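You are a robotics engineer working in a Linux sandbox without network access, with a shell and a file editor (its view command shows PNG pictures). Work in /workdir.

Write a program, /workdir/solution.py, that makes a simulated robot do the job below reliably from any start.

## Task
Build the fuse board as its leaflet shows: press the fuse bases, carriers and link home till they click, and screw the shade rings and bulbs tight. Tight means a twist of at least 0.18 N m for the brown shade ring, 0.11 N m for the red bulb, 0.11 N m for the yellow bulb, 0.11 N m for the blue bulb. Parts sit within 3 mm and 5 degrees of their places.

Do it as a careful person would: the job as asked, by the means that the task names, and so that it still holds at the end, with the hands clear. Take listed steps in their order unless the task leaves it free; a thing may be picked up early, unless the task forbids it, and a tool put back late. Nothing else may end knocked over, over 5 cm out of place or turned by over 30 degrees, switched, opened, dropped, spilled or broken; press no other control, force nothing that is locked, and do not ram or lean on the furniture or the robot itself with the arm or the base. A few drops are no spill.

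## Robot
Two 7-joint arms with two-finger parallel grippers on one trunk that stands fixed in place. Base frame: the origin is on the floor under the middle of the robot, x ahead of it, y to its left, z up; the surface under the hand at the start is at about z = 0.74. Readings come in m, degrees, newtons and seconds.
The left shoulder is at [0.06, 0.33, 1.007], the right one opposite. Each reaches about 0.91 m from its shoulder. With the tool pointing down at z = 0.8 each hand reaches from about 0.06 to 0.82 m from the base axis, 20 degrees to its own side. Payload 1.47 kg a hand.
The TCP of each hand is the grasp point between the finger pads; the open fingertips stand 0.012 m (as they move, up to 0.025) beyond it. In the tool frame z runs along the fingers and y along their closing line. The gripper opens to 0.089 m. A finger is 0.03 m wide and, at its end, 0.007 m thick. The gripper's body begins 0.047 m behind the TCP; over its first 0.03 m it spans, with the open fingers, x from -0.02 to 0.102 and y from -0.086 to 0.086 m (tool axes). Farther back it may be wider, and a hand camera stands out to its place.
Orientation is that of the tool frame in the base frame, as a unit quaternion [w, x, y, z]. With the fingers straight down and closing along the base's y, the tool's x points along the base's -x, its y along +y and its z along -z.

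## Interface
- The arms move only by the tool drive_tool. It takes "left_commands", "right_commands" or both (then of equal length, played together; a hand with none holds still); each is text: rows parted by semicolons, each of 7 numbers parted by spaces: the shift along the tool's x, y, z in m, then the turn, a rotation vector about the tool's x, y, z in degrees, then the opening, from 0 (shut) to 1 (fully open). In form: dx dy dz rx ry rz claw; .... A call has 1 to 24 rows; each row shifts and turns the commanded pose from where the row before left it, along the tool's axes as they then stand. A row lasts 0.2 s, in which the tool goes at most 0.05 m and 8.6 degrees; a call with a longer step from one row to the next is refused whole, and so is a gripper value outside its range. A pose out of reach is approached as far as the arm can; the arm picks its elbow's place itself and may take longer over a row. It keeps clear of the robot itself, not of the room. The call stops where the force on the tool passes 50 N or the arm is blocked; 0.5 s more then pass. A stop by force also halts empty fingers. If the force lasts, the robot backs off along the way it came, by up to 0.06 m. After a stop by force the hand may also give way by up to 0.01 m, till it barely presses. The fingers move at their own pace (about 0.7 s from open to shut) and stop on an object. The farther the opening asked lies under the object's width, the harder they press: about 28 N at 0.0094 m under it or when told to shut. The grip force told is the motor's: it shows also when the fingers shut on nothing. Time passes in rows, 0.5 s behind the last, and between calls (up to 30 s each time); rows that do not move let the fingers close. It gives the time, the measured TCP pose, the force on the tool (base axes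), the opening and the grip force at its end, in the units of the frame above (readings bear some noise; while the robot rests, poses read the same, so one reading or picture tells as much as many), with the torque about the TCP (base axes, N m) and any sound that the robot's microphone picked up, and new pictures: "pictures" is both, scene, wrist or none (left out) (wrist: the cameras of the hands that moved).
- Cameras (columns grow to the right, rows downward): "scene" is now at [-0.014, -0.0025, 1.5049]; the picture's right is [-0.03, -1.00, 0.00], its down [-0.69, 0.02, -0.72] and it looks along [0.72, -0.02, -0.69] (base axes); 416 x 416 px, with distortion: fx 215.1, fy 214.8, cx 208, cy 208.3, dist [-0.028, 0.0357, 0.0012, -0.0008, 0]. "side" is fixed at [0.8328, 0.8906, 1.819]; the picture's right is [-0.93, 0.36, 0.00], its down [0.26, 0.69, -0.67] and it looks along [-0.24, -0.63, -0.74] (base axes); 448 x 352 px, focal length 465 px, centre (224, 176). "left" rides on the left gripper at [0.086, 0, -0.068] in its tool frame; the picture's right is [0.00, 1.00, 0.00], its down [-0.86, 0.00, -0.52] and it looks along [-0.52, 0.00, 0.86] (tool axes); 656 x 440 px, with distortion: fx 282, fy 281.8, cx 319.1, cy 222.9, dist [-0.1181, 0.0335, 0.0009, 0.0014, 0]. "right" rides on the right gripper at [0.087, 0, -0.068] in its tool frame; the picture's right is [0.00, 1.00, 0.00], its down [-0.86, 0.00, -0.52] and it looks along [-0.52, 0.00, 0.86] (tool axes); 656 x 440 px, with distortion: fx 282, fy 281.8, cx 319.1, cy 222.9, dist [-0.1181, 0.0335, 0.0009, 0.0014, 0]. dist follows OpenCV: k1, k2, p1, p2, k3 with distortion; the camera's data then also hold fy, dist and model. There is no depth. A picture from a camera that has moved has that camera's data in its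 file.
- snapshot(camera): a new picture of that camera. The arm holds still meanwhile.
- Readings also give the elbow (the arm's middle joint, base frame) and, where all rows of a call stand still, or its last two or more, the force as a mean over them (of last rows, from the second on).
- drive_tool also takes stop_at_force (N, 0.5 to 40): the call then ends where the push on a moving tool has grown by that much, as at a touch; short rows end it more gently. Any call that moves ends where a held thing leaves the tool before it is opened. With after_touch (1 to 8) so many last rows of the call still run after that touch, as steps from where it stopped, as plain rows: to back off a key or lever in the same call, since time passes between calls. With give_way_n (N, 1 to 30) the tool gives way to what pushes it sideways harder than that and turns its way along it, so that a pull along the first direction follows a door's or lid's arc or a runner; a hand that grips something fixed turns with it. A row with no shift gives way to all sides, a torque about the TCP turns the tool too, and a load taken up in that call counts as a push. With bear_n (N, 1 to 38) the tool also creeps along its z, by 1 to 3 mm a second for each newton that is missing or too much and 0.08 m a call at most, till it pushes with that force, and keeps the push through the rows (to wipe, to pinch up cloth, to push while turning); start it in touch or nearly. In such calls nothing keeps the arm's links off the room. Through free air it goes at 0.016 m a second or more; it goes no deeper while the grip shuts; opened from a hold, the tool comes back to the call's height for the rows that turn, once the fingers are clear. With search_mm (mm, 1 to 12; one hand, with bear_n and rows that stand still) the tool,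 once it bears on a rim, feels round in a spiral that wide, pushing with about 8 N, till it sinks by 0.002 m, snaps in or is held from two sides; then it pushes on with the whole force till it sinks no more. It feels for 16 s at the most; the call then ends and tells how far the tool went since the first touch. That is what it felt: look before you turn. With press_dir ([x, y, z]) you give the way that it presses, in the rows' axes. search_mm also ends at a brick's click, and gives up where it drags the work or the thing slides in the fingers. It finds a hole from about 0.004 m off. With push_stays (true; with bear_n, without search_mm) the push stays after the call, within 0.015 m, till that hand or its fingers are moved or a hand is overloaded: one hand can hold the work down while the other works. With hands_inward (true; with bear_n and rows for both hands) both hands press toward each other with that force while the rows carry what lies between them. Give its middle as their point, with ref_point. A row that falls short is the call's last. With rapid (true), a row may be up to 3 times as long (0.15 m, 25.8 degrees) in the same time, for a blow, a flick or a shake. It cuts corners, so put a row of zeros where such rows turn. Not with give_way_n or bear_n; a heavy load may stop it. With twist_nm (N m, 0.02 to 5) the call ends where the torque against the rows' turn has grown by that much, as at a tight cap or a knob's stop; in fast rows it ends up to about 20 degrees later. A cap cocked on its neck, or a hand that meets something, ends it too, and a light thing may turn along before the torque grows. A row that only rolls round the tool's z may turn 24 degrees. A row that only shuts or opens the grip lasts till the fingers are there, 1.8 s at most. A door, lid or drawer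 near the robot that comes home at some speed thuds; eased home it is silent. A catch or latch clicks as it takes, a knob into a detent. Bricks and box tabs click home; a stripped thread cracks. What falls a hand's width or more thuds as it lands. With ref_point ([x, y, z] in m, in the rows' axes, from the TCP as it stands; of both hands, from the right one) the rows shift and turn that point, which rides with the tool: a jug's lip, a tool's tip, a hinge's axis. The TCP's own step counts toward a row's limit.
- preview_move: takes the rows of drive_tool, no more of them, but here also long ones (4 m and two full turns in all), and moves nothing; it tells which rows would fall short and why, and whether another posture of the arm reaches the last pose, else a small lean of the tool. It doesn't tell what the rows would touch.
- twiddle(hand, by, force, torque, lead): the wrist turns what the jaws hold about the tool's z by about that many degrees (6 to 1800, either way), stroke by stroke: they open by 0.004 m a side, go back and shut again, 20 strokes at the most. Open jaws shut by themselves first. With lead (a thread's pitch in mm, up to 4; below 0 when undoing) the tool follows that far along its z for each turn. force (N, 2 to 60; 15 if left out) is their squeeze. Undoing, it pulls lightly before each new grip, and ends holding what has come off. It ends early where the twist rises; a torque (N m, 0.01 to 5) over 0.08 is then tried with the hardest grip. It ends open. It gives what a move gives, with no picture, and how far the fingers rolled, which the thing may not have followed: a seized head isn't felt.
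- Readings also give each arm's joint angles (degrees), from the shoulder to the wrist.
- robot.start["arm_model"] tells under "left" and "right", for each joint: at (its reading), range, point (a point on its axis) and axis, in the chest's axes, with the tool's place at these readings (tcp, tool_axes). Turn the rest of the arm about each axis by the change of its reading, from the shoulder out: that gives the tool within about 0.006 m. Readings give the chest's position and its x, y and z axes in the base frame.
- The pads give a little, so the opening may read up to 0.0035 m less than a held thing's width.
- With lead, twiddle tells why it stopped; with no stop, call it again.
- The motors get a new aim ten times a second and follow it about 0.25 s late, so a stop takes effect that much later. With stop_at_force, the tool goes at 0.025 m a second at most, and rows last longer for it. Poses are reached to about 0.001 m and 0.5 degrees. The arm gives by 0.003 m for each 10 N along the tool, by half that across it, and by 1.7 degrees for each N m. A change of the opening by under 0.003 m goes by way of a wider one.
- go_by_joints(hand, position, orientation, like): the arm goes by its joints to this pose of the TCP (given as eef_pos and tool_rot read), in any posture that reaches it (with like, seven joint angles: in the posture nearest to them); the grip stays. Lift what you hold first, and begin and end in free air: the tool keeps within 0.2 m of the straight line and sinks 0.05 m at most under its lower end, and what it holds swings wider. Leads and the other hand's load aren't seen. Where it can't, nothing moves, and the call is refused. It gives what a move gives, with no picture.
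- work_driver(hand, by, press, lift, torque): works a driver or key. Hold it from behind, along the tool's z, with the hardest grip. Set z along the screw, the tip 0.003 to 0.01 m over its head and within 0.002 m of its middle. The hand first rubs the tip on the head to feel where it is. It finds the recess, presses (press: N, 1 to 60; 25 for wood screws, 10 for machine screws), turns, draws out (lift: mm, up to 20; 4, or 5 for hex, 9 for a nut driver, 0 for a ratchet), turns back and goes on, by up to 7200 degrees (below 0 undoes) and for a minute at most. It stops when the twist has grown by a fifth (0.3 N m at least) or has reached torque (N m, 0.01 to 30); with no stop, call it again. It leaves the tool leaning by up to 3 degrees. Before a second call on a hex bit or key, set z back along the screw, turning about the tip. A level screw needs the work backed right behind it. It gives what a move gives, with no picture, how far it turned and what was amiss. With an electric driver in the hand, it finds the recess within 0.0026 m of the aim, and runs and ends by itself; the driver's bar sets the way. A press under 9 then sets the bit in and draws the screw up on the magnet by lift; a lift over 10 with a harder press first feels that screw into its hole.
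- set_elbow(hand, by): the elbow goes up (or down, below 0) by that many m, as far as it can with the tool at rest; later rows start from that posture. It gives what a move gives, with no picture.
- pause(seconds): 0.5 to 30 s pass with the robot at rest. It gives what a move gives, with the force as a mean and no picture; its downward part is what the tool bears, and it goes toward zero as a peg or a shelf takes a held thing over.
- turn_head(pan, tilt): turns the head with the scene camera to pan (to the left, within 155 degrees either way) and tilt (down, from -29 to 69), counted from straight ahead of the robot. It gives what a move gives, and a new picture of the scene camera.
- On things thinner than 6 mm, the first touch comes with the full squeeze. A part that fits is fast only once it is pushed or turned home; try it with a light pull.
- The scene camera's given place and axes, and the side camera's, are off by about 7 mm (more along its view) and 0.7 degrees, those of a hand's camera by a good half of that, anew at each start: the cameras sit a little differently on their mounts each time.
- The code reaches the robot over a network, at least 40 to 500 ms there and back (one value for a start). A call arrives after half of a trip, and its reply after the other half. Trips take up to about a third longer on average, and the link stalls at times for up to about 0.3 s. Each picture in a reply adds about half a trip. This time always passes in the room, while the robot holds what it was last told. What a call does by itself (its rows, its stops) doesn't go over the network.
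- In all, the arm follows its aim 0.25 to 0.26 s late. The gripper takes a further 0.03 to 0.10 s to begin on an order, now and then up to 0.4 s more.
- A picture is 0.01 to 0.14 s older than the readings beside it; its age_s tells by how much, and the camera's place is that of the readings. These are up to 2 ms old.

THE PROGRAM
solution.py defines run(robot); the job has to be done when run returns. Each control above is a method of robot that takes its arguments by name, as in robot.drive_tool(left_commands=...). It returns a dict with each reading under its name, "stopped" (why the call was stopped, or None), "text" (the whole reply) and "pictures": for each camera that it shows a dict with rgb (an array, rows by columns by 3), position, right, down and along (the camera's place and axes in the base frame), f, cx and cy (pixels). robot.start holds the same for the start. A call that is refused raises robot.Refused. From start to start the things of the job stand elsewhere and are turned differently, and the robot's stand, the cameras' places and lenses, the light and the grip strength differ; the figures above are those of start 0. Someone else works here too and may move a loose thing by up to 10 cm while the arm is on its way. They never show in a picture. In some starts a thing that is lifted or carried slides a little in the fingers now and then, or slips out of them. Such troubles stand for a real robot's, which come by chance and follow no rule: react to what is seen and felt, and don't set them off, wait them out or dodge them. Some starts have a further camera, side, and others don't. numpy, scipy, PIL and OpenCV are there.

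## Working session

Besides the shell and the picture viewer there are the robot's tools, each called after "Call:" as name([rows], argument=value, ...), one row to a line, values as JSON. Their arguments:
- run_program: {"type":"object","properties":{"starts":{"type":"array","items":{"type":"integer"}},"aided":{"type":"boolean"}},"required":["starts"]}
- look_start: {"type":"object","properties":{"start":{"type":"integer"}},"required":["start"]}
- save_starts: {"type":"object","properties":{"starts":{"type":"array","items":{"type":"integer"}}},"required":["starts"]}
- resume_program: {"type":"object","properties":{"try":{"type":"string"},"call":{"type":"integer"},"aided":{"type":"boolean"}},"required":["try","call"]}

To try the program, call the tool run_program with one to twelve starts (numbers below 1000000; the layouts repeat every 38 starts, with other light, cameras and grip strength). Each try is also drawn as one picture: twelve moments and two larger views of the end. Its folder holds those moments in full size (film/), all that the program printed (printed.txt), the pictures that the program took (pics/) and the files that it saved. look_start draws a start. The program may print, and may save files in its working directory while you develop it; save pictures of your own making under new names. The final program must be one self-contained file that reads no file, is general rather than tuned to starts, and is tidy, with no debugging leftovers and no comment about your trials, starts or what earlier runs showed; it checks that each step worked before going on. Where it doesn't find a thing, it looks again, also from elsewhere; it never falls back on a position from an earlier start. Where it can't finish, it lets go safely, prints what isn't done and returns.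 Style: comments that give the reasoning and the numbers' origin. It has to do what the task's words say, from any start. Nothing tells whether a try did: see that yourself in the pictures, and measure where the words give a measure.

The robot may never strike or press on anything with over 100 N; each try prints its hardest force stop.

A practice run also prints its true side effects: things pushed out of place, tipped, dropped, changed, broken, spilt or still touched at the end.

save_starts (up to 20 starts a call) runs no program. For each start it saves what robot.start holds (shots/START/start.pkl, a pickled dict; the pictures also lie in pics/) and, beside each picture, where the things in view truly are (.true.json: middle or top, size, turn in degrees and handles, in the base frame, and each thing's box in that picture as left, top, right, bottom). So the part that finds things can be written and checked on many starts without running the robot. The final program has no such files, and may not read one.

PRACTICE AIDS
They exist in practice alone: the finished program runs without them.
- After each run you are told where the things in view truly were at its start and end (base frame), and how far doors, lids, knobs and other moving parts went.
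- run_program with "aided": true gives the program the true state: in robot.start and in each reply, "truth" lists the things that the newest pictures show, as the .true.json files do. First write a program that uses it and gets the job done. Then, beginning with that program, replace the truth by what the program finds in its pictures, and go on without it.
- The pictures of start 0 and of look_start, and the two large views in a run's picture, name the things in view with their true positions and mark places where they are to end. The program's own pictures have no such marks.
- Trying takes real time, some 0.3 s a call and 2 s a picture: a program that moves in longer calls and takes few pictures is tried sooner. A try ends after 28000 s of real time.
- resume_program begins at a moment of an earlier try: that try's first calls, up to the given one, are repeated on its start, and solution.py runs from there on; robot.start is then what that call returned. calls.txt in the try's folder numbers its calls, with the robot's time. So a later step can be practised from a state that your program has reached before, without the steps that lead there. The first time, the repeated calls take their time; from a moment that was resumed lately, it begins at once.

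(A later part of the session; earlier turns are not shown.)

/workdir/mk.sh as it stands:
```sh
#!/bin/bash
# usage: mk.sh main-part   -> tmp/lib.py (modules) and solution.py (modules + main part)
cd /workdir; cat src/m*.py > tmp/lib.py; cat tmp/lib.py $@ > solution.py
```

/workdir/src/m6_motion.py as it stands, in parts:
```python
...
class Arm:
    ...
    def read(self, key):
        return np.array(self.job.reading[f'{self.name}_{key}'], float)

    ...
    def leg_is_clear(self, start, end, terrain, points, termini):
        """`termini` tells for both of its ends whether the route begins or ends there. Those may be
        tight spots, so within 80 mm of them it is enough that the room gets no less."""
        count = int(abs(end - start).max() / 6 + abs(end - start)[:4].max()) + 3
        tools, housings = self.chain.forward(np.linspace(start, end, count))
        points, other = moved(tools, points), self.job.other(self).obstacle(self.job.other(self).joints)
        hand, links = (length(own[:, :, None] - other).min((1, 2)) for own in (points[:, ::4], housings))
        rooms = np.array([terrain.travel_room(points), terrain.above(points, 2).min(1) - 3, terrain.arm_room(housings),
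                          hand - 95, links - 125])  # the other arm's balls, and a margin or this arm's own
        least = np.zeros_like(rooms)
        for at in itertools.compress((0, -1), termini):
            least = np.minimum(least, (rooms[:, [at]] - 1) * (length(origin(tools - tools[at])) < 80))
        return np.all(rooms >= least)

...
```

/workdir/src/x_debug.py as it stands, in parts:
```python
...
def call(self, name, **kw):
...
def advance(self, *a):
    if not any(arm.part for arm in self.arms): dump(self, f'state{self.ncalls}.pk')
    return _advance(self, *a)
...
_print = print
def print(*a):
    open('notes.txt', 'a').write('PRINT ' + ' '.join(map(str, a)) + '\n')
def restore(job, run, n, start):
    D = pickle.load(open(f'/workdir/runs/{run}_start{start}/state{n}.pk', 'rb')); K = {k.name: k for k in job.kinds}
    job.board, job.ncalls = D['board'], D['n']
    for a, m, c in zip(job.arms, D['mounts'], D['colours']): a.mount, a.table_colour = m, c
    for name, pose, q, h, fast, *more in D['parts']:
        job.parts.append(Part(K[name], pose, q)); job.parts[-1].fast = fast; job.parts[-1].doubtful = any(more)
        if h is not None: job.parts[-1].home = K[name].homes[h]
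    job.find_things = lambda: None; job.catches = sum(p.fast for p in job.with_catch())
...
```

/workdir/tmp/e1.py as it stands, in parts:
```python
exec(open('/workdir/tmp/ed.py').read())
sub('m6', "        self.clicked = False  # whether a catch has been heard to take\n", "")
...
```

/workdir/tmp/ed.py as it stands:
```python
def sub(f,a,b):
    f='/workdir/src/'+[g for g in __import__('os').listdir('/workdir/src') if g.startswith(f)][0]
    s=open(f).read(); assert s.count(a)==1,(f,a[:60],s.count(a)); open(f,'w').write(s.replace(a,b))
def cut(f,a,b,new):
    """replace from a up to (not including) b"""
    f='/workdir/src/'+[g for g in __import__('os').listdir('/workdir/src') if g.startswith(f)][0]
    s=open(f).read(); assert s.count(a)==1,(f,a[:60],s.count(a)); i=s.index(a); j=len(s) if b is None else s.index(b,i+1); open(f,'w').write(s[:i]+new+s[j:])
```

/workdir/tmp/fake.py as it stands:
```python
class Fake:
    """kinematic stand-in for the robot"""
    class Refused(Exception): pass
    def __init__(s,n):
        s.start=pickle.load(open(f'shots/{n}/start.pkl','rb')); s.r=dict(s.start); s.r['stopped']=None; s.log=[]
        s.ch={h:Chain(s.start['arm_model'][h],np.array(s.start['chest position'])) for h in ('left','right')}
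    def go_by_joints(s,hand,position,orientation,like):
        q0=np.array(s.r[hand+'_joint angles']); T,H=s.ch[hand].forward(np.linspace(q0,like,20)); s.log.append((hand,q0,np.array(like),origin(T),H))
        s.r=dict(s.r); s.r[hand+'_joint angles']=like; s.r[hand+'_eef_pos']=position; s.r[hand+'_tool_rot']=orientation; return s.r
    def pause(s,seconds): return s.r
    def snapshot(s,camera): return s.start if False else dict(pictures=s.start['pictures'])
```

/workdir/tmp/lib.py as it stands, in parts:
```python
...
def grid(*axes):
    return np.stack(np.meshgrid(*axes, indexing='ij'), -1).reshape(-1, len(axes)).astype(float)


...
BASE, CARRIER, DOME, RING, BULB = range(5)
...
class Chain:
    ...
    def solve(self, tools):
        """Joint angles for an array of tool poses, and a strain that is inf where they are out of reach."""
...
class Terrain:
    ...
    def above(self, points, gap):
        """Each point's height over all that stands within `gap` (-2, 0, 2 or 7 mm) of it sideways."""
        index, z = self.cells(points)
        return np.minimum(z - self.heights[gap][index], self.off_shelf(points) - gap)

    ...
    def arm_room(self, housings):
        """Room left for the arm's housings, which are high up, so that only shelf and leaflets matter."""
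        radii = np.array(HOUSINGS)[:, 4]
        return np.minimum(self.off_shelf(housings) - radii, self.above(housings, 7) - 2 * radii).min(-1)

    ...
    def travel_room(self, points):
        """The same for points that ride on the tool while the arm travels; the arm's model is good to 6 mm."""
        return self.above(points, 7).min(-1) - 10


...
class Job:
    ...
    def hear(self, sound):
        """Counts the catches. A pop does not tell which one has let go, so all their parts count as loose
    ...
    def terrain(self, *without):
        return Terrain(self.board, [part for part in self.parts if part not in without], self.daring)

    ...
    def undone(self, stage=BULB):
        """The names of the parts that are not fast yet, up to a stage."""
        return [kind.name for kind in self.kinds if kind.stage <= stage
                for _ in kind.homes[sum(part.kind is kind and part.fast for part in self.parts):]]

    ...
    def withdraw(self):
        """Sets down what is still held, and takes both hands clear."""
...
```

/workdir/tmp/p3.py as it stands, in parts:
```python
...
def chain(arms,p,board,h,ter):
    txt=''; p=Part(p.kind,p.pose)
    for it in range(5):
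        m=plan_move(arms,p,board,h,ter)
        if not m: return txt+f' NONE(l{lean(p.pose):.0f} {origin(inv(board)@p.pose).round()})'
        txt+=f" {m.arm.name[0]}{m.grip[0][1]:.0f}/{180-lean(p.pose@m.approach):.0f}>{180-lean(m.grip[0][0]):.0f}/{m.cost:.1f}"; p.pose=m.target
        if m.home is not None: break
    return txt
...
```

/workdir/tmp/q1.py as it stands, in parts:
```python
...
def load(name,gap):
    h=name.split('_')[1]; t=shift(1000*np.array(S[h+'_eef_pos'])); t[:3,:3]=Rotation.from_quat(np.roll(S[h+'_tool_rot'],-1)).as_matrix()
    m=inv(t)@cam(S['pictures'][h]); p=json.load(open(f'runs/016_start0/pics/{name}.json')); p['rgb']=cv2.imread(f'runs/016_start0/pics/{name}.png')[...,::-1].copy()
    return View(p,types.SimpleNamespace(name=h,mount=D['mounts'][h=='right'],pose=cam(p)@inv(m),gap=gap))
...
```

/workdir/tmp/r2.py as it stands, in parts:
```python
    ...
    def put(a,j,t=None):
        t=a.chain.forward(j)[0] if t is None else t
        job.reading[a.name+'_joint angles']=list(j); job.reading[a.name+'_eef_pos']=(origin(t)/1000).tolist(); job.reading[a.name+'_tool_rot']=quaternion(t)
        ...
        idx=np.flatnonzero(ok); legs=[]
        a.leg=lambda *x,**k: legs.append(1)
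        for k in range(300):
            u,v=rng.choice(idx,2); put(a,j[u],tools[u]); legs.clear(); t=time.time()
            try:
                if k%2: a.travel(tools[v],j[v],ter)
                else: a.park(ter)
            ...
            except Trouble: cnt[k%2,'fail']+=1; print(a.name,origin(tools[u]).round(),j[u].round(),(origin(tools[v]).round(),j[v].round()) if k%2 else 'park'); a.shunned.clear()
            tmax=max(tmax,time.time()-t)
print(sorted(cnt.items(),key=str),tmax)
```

```bash
cd /workdir && sed -n '/^22[5-8] /p' runs/043_start23/replies.txt | cut -c1-200; sed -n '/^\(25[89]\|26[0-7]\) /p' runs/043_start71779/replies.txt | cut -c1-160;  cat > tmp/t5.py <<'E'
exec(open('tmp/p3.py').read().split("if __name__")[0])
np.set_printoptions(suppress=True,precision=1,linewidth=200)
R=pickle.load(open('tmp/legs.pk','rb'))
R=[r for r in R if r['e1']<40]
for r in R:
    if '570200' in r['f'] and 110<=r['n']<=114: print(r['n'],'swing %.0f/%.0f e0 %.0f e1 %.0f way %.0f low %.0f'%(r['swing'],r['sw7'],r['e0'],r['e1'],r['way'],r['low']),r['dev'][::2],r['dz'][::2],r['planned'],r['b'],r['like'],r['a'])
low=[r for r in R if r['low']<960]
print(len(low))
for r in sorted(low,key=lambda r:-r['dev'].max())[:12]: print(r['f'],r['n'],'swing %.0f/%.0f e0 %.0f e1 %.0f way %.0f low %.0f'%(r['swing'],r['sw7'],r['e0'],r['e1'],r['way'],r['low']),r['dev'][::4],r['dz'].max().round())
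s=np.linspace(0,1,21); bow=4*s*(1-s)
for key in ('swing','sw7'):
  for k in (0,0.05,0.1,0.15,0.2,0.25):
    ex=np.array([(r['dev']-k*r[key]*bow).max() for r in low]); ez=np.array([(r['dz']-k*r[key]*bow).max() for r in low]); print(key,k,np.percentile(ex,[50,90,99,100]),np.percentile(ez,[50,90,99,100]))
E
python3 tmp/t5.py; sed -n '/^1[01][0-9] /p' runs/043_start570200/notes.txt | cut -c1-140
```

```text
225 drive_tool {'stop_at_force': 10} time_s: 410.9 | left joints allow a turn about the tool's z of: [210.0, -170.0]
226 go_by_joints {'hand': 'left'} time_s: 412.3
227 go_by_joints {'hand': 'left'} time_s: 413.4 | stopped (left hand): the held thing left the tool; the commanded pose is now the measured one
228 drive_tool {} time_s: 414.6 | left joints allow a turn about the tool's z of: [210.0, -170.0]
258 drive_tool {'stop_at_force': 4} time_s: 479.1 | left joints allow a turn about the tool's z of: [70.0, -280.0]
259 drive_tool {'stop_at_force': 3} time_s: 481.3 | left joints allow a turn about the tool's z of: [70.0, -280.0] | stopped in row 7 (left hand): the force on 
260 drive_tool {'bear_n': 12, 'press_dir': [-0.771442289418143, -0.0030888339851760094, 0.6362917987856721], 'search_mm': 3} time_s: 486.9 | left joints allow a
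261 drive_tool {'stop_at_force': 18} time_s: 489.5 | left joints allow a turn about the tool's z of: [70.0, -280.0] | heard: snap | stopped in row 9 (left hand)
262 drive_tool {} time_s: 490.6 | left joints allow a turn about the tool's z of: [70.0, -280.0] | heard: pop
263 drive_tool {} time_s: 492.3 | left joints allow a turn about the tool's z of: [70.0, -280.0]
264 go_by_joints {'hand': 'left'} time_s: 495.8
265 drive_tool {} time_s: 497.1 | right joints allow a turn about the tool's z of: [100.0, -330.0]
266 go_by_joints {'hand': 'right'} time_s: 500.2
267 drive_tool {'stop_at_force': 3} time_s: 503.2 | right joints allow a turn about the tool's z of: [100.0, -310.0] | heard: snap | stopped in row 11 (right ha
111 swing 2/2 e0 0 e1 2 way 7 low 775 [0.  0.1 0.2 0.2 0.3 0.3 0.4 0.4 0.4 0.5 0.5] [0.  0.1 0.1 0.2 0.2 0.2 0.3 0.3 0.3 0.3 0.4] [101.1  28.  -99.7 151.7  45.1  42.  116. ] [101.1  28.  -99.7 151.7  45.1  42.  116. ] [ 103.    28.1 -101.8  151.8   45.    41.8  116.1] [ 101.9   30.3 -100.7  151.5   47.5   43.4  114.3]
112 swing 37/224 e0 2 e1 4 way 326 low 811 [ 0.5  3.5  6.3  8.6 10.  10.5 10.3  9.1  7.1  4.   0.6] [ 0.4  3.3  6.   8.2  9.5  9.8  9.4  8.4  6.6  3.8 -0.2] [ 103.    28.1 -101.8  151.8   45.    41.8  116.1] [ 101.9   30.3 -100.7  151.5   47.5   43.4  114.3] [  81.7   29.5  -67.1  114.5   60.5   56.1 -107.6] [  78.6   26.2  -62.6  114.9   57.    53.4 -105.8]
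113 swing 9/9 e0 4 e1 4 way 57 low 824 [0.6 0.5 0.6 0.6 0.6 0.6 0.6 0.6 0.6 0.5 0.5] [-0.2 -0.3 -0.3 -0.3 -0.3 -0.3 -0.2 -0.1  0.   0.2  0.3] [  81.7   29.5  -67.1  114.5   60.5   56.1 -107.6] [  78.6   26.2  -62.6  114.9   57.    53.4 -105.8] [  73.9   33.2  -58.   114.6   60.3   55.9 -107.5] [  71.2   30.7  -54.2  115.1   58.    53.5 -106.5]
362
043_start23/leg 359 swing 88/88 e0 4 e1 3 way 162 low 843 [ 0.6  9.4 13.8 13.3  8.3  0.7] 6.0
043_start23/leg 383 swing 94/94 e0 4 e1 1 way 218 low 860 [ 1.5  8.5 12.4 12.1  8.1  1.5] 9.0
043_start71779/ 590 swing 72/72 e0 3 e1 1 way 360 low 861 [ 1.1  6.  10.1 10.7  7.   1.2] 1.0
043_start570200 112 swing 37/224 e0 2 e1 4 way 326 low 811 [ 0.5  6.3 10.  10.3  7.1  0.6] 10.0
043_start71779/ 224 swing 88/118 e0 0 e1 4 way 340 low 868 [0.  5.6 8.8 8.7 5.4 1.2] 6.0
043_start71779/ 32 swing 42/42 e0 0 e1 4 way 191 low 926 [0.  5.9 8.7 8.5 5.3 0.9] 0.0
043_start570200 539 swing 97/97 e0 3 e1 2 way 286 low 892 [1.2 5.5 8.6 8.5 5.4 1.3] 6.0
043_start23/leg 292 swing 104/239 e0 4 e1 1 way 318 low 848 [1.9 6.6 8.5 7.4 4.1 0.8] 8.0
043_start570200 66 swing 48/48 e0 0 e1 4 way 148 low 917 [0.  4.8 7.6 7.9 5.3 1. ] 8.0
043_start570200 32 swing 34/46 e0 0 e1 4 way 162 low 921 [0.  5.  7.4 7.3 4.7 0.8] 0.0
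043_start570200 304 swing 81/81 e0 0 e1 3 way 236 low 860 [0.  4.4 6.8 6.9 4.8 1.6] 6.0
043_start71779/ 316 swing 72/130 e0 1 e1 3 way 507 low 813 [0.8 4.4 6.7 7.  4.8 0.6] 4.0
swing 0 [ 1.6  5.   9.7 14.1] [0.6 2.7 7.2 9.8]
swing 0.05 [1.2 2.3 7.  9.8] [0.4 1.3 3.5 7.9]
swing 0.1 [1.1 1.7 3.9 6.9] [0.4 1.  1.8 6.1]
swing 0.15 [1.1 1.6 2.3 5. ] [0.3 1.  1.6 4.2]
swing 0.2 [1.1 1.6 2.1 3.2] [0.3 1.  1.6 2.4]
swing 0.25 [1.1 1.6 2.1 2.7] [0.3 1.  1.6 1.8]
sw7 0 [ 1.6  5.   9.7 14.1] [0.6 2.7 7.2 9.8]
sw7 0.05 [1.1 2.  6.2 9.8] [0.4 1.1 2.9 5.6]
sw7 0.1 [1.1 1.6 3.3 5.5] [0.3 1.  1.6 3.2]
sw7 0.15 [1.1 1.6 2.1 2.7] [0.3 1.  1.6 1.8]
sw7 0.2 [1.1 1.6 2.1 2.7] [0.3 1.  1.6 1.8]
sw7 0.25 [1.1 1.6 2.1 2.7] [0.3 1.  1.6 1.8]
102 board 1.00 [-0.16  0.2  -0.  ] 0.08
102 move medium fuse base left 70.00 1.07 20.00 False 0.48 0.00
106 confirm 0.60 (0.37 0.22)
109 gap 0.00
112 HEARD heard: pop
115 grip 0.81 [0.24 0.06 0.63] [-0.03 -0.84  0.02]
117 lowered [-0.28 -0.65  7.92] [ 0.7 -0.1 -0.9]
118 searched [ 0.12 -0.75  1.02] True
```

```bash
cd /workdir && ./mk.sh src/x_debug.py && echo before && timeout 500 python3 tmp/r2.py | tail -4 | cut -c1-400; cat > tmp/e2.py <<'E'
exec(open('/workdir/tmp/ed.py').read())
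sub('m6', """        rooms = np.array([terrain.travel_room(points), terrain.above(points, 2).min(1) - 3, terrain.arm_room(housings),
""", """        # The robot ends a leg some degrees off the posture asked for. The pose is right at both ends, but between
        # them the hand strays from this path, by up to 0.15 mm for each degree of the swing and 20 mm in all.
        stray = min(0.15 * abs(end - start).max(), 20) * (1 - np.linspace(-1, 1, count) ** 2)
        ways = np.vstack([-Z, grid((-0.7, 0.7), (-0.7, 0.7), [-0.7])])
        points = np.concatenate([points + stray[:, None, None] * way for way in ways], 1)
        rooms = np.array([terrain.travel_room(points), terrain.above(points, 2).min(1) - 3, terrain.arm_room(housings),
""")
E
python3 tmp/e2.py && ./mk.sh src/x_debug.py && echo after && timeout 500 python3 tmp/r2.py | tail -12 | cut -c1-400
```

```text
before
left [ 501. -258.  886.] [ 77.  57. -34.  58.   4.  59. 130.] (array([ 288., -284.,  884.]), array([102.,  44., -42.,  82.,  23.,  58., -80.]))
right [ 514. -291.  831.] [ 81.  31. -66. 129.  -4.  43. -55.] park
after
left [ 501. -258.  886.] [ 77.  57. -34.  58.   4.  59. 130.] (array([ 288., -284.,  884.]), array([102.,  44., -42.,  82.,  23.,  58., -80.]))
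right [ 514. -291.  831.] [ 81.  31. -66. 129.  -4.  43. -55.] parkTraceback (most recent call last):
  File "/workdir/tmp/r2.py", line 22, in <module>
    else: a.park(ter)
          ~~~~~~^^^^^
  File "<string>", line 1275, in park
  File "<string>", line 1207, in travel
  File "<string>", line 1098, in slide
  File "<string>", line 1090, in drive
  File "<string>", line 1067, in order
AttributeError: 'types.SimpleNamespace' object has no attribute 'call'
Traceback (most recent call last):
  File "/workdir/tmp/r2.py", line 22, in <module>
    else: a.park(ter)
          ~~~~~~^^^^^
  File "<string>", line 1280, in park
  File "<string>", line 1212, in travel
  File "<string>", line 1098, in slide
  File "<string>", line 1090, in drive
  File "<string>", line 1067, in order
AttributeError: 'types.SimpleNamespace' object has no attribute 'call'
```

```bash
cd /workdir && python3 - <<'E'
s=open('tmp/r2.py').read()
s=s.replace("        a.leg=lambda *x,**k: legs.append(1)\n","        a.leg=lambda *x,**k: legs.append(1)\n        def sl(t,*x,a=a,**k):\n            put(a,a.chain.solve(t[None])[0][0],t); cnt['lift',0]+=1; return False\n        a.slide=sl\n")
s=s.replace("tmax=max(tmax,time.time()-t)","tmax=max(tmax,time.time()-t); tsum+=time.time()-t").replace("tmax=0","tmax=tsum=0").replace(",tmax)",",tmax,tsum)").replace("range(300)","range(200)")
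open('tmp/r2.py','w').write(s)
open('tmp/r2a.py','w').write(s.replace("exec(open('tmp/p3.py').read().split(\"if __name__\")[0])","exec(open('tmp/p3.py').read().split(\"if __name__\")[0].replace('tmp/lib.py','tmp/final_A.py'))"))
E
(timeout 560 python3 tmp/r2a.py > tmp/r2a.out 2>&1 &) ; timeout 560 python3 tmp/r2.py > tmp/r2.out 2>&1; sleep 3; echo before; tail -12 tmp/r2a.out | cut -c1-420; echo after; tail -20 tmp/r2.out | cut -c1-420
```

```text
before
left [ 501. -258.  886.] [ 77.  57. -34.  58.   4.  59. 130.] (array([ 288., -284.,  884.]), array([102.,  44., -42.,  82.,  23.,  58., -80.]))
left [367.  90. 793.] [ 123.   28.  -80.  144.   44.   38. -108.] (array([429., 283., 820.]), array([   8.,   43.,  -38.,  151.,  -74.,  -86., -131.]))
left [528.  86. 895.] [ 60.  34. -56. 139. -53. -65.  20.] (array([368., 355., 790.]), array([ 83.,  29., -74., 141.,   9.,  56.,  87.]))
right [276. 282. 899.] [111.  39. -47.  92.  19.  48.  66.] park
[(('lift', 0), 3), ((0, 'fail'), 1), ((0, 1), 550), ((0, 2), 44), ((0, 3), 5), ((1, 'fail'), 3), ((1, 1), 380), ((1, 2), 137), ((1, 3), 78), ((1, 4), 2)] 0.8459627628326416 41.82591104507446
after
left [ 501. -258.  886.] [ 77.  57. -34.  58.   4.  59. 130.] (array([ 288., -284.,  884.]), array([102.,  44., -42.,  82.,  23.,  58., -80.]))
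right [ 429. -244.  796.] [ 94.  29. -77. 139.  30.  47. 149.] (array([698.,  77., 883.]), array([ 65.,  57., -34.,  74., -54.,  41., -89.]))
right [561.  38. 840.] [ 56.  46. -40.  84.  58.  74. 119.] (array([547., 189., 883.]), array([ 80.,  45., -41.,  86.,  28.,  35.,  34.]))
left [367.  90. 793.] [ 123.   28.  -80.  144.   44.   38. -108.] (array([429., 283., 820.]), array([   8.,   43.,  -38.,  151.,  -74.,  -86., -131.]))
left [528.  86. 895.] [ 60.  34. -56. 139. -53. -65.  20.] (array([368., 355., 790.]), array([ 83.,  29., -74., 141.,   9.,  56.,  87.]))
left [ 307. -281.  811.] [ 69.  62. -32.  72.  89.  93.  67.] (array([392., 303., 840.]), array([  71.,   28.,  -82.,  132.,   42.,   80., -135.]))
right [276. 282. 899.] [111.  39. -47.  92.  19.  48.  66.] park
[(('lift', 0), 4), ((0, 'fail'), 1), ((0, 1), 547), ((0, 2), 49), ((0, 3), 3), ((1, 'fail'), 6), ((1, 1), 284), ((1, 2), 182), ((1, 3), 126), ((1, 4), 2)] 3.0153074264526367 128.01845860481262
```

```bash
cd /workdir && cat > tmp/e3.py <<'E'
exec(open('/workdir/tmp/ed.py').read())
cut('m6', "        # The robot ends a leg some degrees off", "        ways = np.vstack", """        # The robot ends a leg some degrees off the posture asked for, so between the ends the hand strays from this
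        # path: by up to 0.15 mm for each degree of the swing, and 20 mm at most. The margins cover the first 3 mm.
        stray = np.clip(0.15 * abs(end - start).max() - 3, 0, 17) * (1 - np.linspace(-1, 1, count) ** 2)
""")
E
python3 tmp/e3.py && ./mk.sh src/x_debug.py && timeout 560 python3 tmp/r2.py 2>&1 | tail -12 | cut -c1-420; sed -n '/def leg_is_clear/,/def stopovers/p' src/m6_motion.py
```

```text
left [ 501. -258.  886.] [ 77.  57. -34.  58.   4.  59. 130.] (array([ 288., -284.,  884.]), array([102.,  44., -42.,  82.,  23.,  58., -80.]))
left [367.  90. 793.] [ 123.   28.  -80.  144.   44.   38. -108.] (array([429., 283., 820.]), array([   8.,   43.,  -38.,  151.,  -74.,  -86., -131.]))
left [528.  86. 895.] [ 60.  34. -56. 139. -53. -65.  20.] (array([368., 355., 790.]), array([ 83.,  29., -74., 141.,   9.,  56.,  87.]))
right [276. 282. 899.] [111.  39. -47.  92.  19.  48.  66.] park
[(('lift', 0), 3), ((0, 'fail'), 1), ((0, 1), 548), ((0, 2), 47), ((0, 3), 4), ((1, 'fail'), 3), ((1, 1), 307), ((1, 2), 179), ((1, 3), 110), ((1, 4), 1)] 3.1534454822540283 129.97577834129333
    def leg_is_clear(self, start, end, terrain, points, termini):
        """`termini` tells for both of its ends whether the route begins or ends there. Those may be
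        tight spots, so within 80 mm of them it is enough that the room gets no less."""
        count = int(abs(end - start).max() / 6 + abs(end - start)[:4].max()) + 3
        tools, housings = self.chain.forward(np.linspace(start, end, count))
        points, other = moved(tools, points), self.job.other(self).obstacle(self.job.other(self).joints)
        hand, links = (length(own[:, :, None] - other).min((1, 2)) for own in (points[:, ::4], housings))
        # The robot ends a leg some degrees off the posture asked for, so between the ends the hand strays from this
        # path: by up to 0.15 mm for each degree of the swing, and 20 mm at most. The margins cover the first 3 mm.
        stray = np.clip(0.15 * abs(end - start).max() - 3, 0, 17) * (1 - np.linspace(-1, 1, count) ** 2)
        ways = np.vstack([-Z, grid((-0.7, 0.7), (-0.7, 0.7), [-0.7])])
        points = np.concatenate([points + stray[:, None, None] * way for way in ways], 1)
        rooms = np.array([terrain.travel_room(points), terrain.above(points, 2).min(1) - 3, terrain.arm_room(housings),
                          hand - 95, links - 125])  # the other arm's balls, and a margin or this arm's own
        least = np.zeros_like(rooms)
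        for at in itertools.compress((0, -1), termini):
            least = np.minimum(least, (rooms[:, [at]] - 1) * (length(origin(tools - tools[at])) < 80))
        return np.all(rooms >= least)

    def stopovers(self, tool, terrain):
```

```bash
cd /workdir && ls runs/043_start71779 | grep state | tr '\n' ' '; cat > tmp/x_pop.py <<'E'

def run(robot):
    now = robot.start; robot.start = pickle.load(open('/workdir/shots/71779/start.pkl', 'rb'))
    job = Job(robot); job.reading = now
    job.call('pause', seconds=0.5)
    for a in job.arms: a.opening = a.gap
    import glob
    n = min(k for k in (int(f.split('state')[1][:-3]) for f in glob.glob('/workdir/runs/043_start71779/state*.pk')) if k > 267)
    restore(job, '043', n, 71779)
    _print('restored', n, job.catches, job.undone(CARRIER))
    job.hear('pop')
    while job.undone(CARRIER):
        job.advance(CARRIER)
    job.withdraw()
    _print(job.catches, job.undone(CARRIER)); _print(''.join(l for l in open('notes.txt') if 'press_home' in l or 'PRINT' in l))
E
./mk.sh src/x_debug.py tmp/x_pop.py
```

```text
state120.pk state143.pk state161.pk state178.pk state201.pk state222.pk state243.pk state263.pk state268.pk state291.pk state313.pk state336.pk state355.pk state426.pk state446.pk state494.pk state512.pk state579.pk state597.pk state648.pk state670.pk state708.pk state725.pk state80.pk state99.pk 
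```

Call:
resume_program(try="035_start71779", call=298)

```text
start 71779: the program ran to its end; ended at 595 s after 19 calls; force stops 0; side effects: none; picture: runs/044_start71779/film.png
truly, at the start (base frame, m): cream lamp dome middle [0.608, -0.551, 0.752], turned 57.0 degrees; cream lamp dome middle [0.514, -0.448, 0.758], turned -101.0 degrees; cream lamp dome middle [0.607, -0.42, 0.764], turned -169.0 degrees; large fuse base middle [0.61, 0.237, 0.767], turned 147.0 degrees; large fuse carrier middle [0.506, 0.028, 0.759], turned 113.0 degrees; brown shade ring middle [0.692, -0.299, 0.758], turned -79.0 degrees; red bulb middle [0.571, -0.307, 0.789], turned -66.0 degrees; medium fuse base middle [0.613, 0.12, 0.765], turned -90.0 degrees; medium fuse carrier middle [0.699, 0.264, 0.771], turned -168.0 degrees; brown shade ring middle [0.738, -0.383, 0.758], turned 90.0 degrees; yellow bulb middle [0.741, -0.549, 0.777], turned 160.0 degrees; small fuse base middle [0.509, 0.109, 0.751], turned 16.0 degrees; small fuse carrier middle [0.719, 0.183, 0.766], turned -179.0 degrees; brown shade ring middle [0.72, -0.457, 0.758], turned 90.0 degrees; blue bulb middle [0.501, -0.378, 0.777], turned 91.0 degrees; black neutral link middle [0.784, 0.218, 0.763], turned -157.0 degrees
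truly, at the end (base frame, m): cream lamp dome middle [0.608, -0.551, 0.752], turned 57.0 degrees; cream lamp dome middle [0.514, -0.448, 0.758], turned -101.0 degrees; cream lamp dome middle [0.607, -0.42, 0.764], turned -169.0 degrees; large fuse base middle [0.638, 0.01, 0.797], turned 90.0 degrees; large fuse carrier middle [0.638, 0.01, 0.819], turned 90.0 degrees; brown shade ring middle [0.692, -0.299, 0.758], turned -79.0 degrees; red bulb middle [0.571, -0.307, 0.789], turned -66.0 degrees; medium fuse base middle [0.638, -0.077, 0.795], turned -90.0 degrees; medium fuse carrier middle [0.639, -0.077, 0.815], turned -90.0 degrees; brown shade ring middle [0.738, -0.383, 0.758], turned 90.0 degrees; yellow bulb middle [0.741, -0.549, 0.777], turned 160.0 degrees; small fuse base middle [0.638, -0.164, 0.793], turned -90.0 degrees; small fuse carrier middle [0.639, -0.164, 0.811], turned 90.0 degrees; brown shade ring middle [0.72, -0.457, 0.758], turned 90.0 degrees; blue bulb middle [0.501, -0.378, 0.777], turned 91.0 degrees; black neutral link middle [0.638, -0.223, 0.806], turned -90.0 degrees
restored 268 7 []
7 []
273 press_home medium fuse carrier False [ 0.75 -0.88 -7.55] 6
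PRINT medium fuse carrier: was home already
279 press_home medium fuse base False [ 0.45 -0.08 -7.65] 6
PRINT medium fuse base: was home already
284 press_home large fuse carrier True [ 0.44  0.72 -7.65] 7
PRINT large fuse carrier: clicked when pressed again
```

```bash
cd /workdir && cat final.sh && ./final.sh && python3 -m py_compile solution.py && cp solution.py tmp/final_B.py && md5sum solution.py && wc solution.py && grep -n "note" solution.py | head
```

```text
#!/bin/bash
# builds the final solution.py: the modules without their note lines
cd /workdir; cat src/m*.py | grep -v -E '^\s*self\.(job\.)?note\(' > solution.py
python3 - <<'PY'
import ast,re
s=open('/workdir/solution.py').read(); t=ast.parse(s)
print('lines',s.count('\n'),'longest',max(map(len,s.split('\n'))),'note' in s)
names=[n.name for n in ast.walk(t) if isinstance(n,(ast.FunctionDef,ast.ClassDef))]+[x.id for n in t.body if isinstance(n,ast.Assign) for x in ast.walk(n.targets[0]) if isinstance(x,ast.Name)]
print('unused',[n for n in names if len(re.findall(r'\b'+n+r'\b',s))<2])
for f in ast.walk(t):
    if isinstance(f,ast.FunctionDef):
        st={x.id for x in ast.walk(f) if isinstance(x,ast.Name) and isinstance(x.ctx,ast.Store)}|{a.arg for a in f.args.args}; ld={x.id for x in ast.walk(f) if isinstance(x,ast.Name) and isinstance(x.ctx,ast.Load)}
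        if st-ld-{'_','self'}: print(f.name,st-ld-{'_','self'})
PY
lines 1943 longest 120 False
unused ['run']
eb1ff9ff68472dd901cc4992e0c35f3c  solution.py
  1943  14307 111307 solution.py
```

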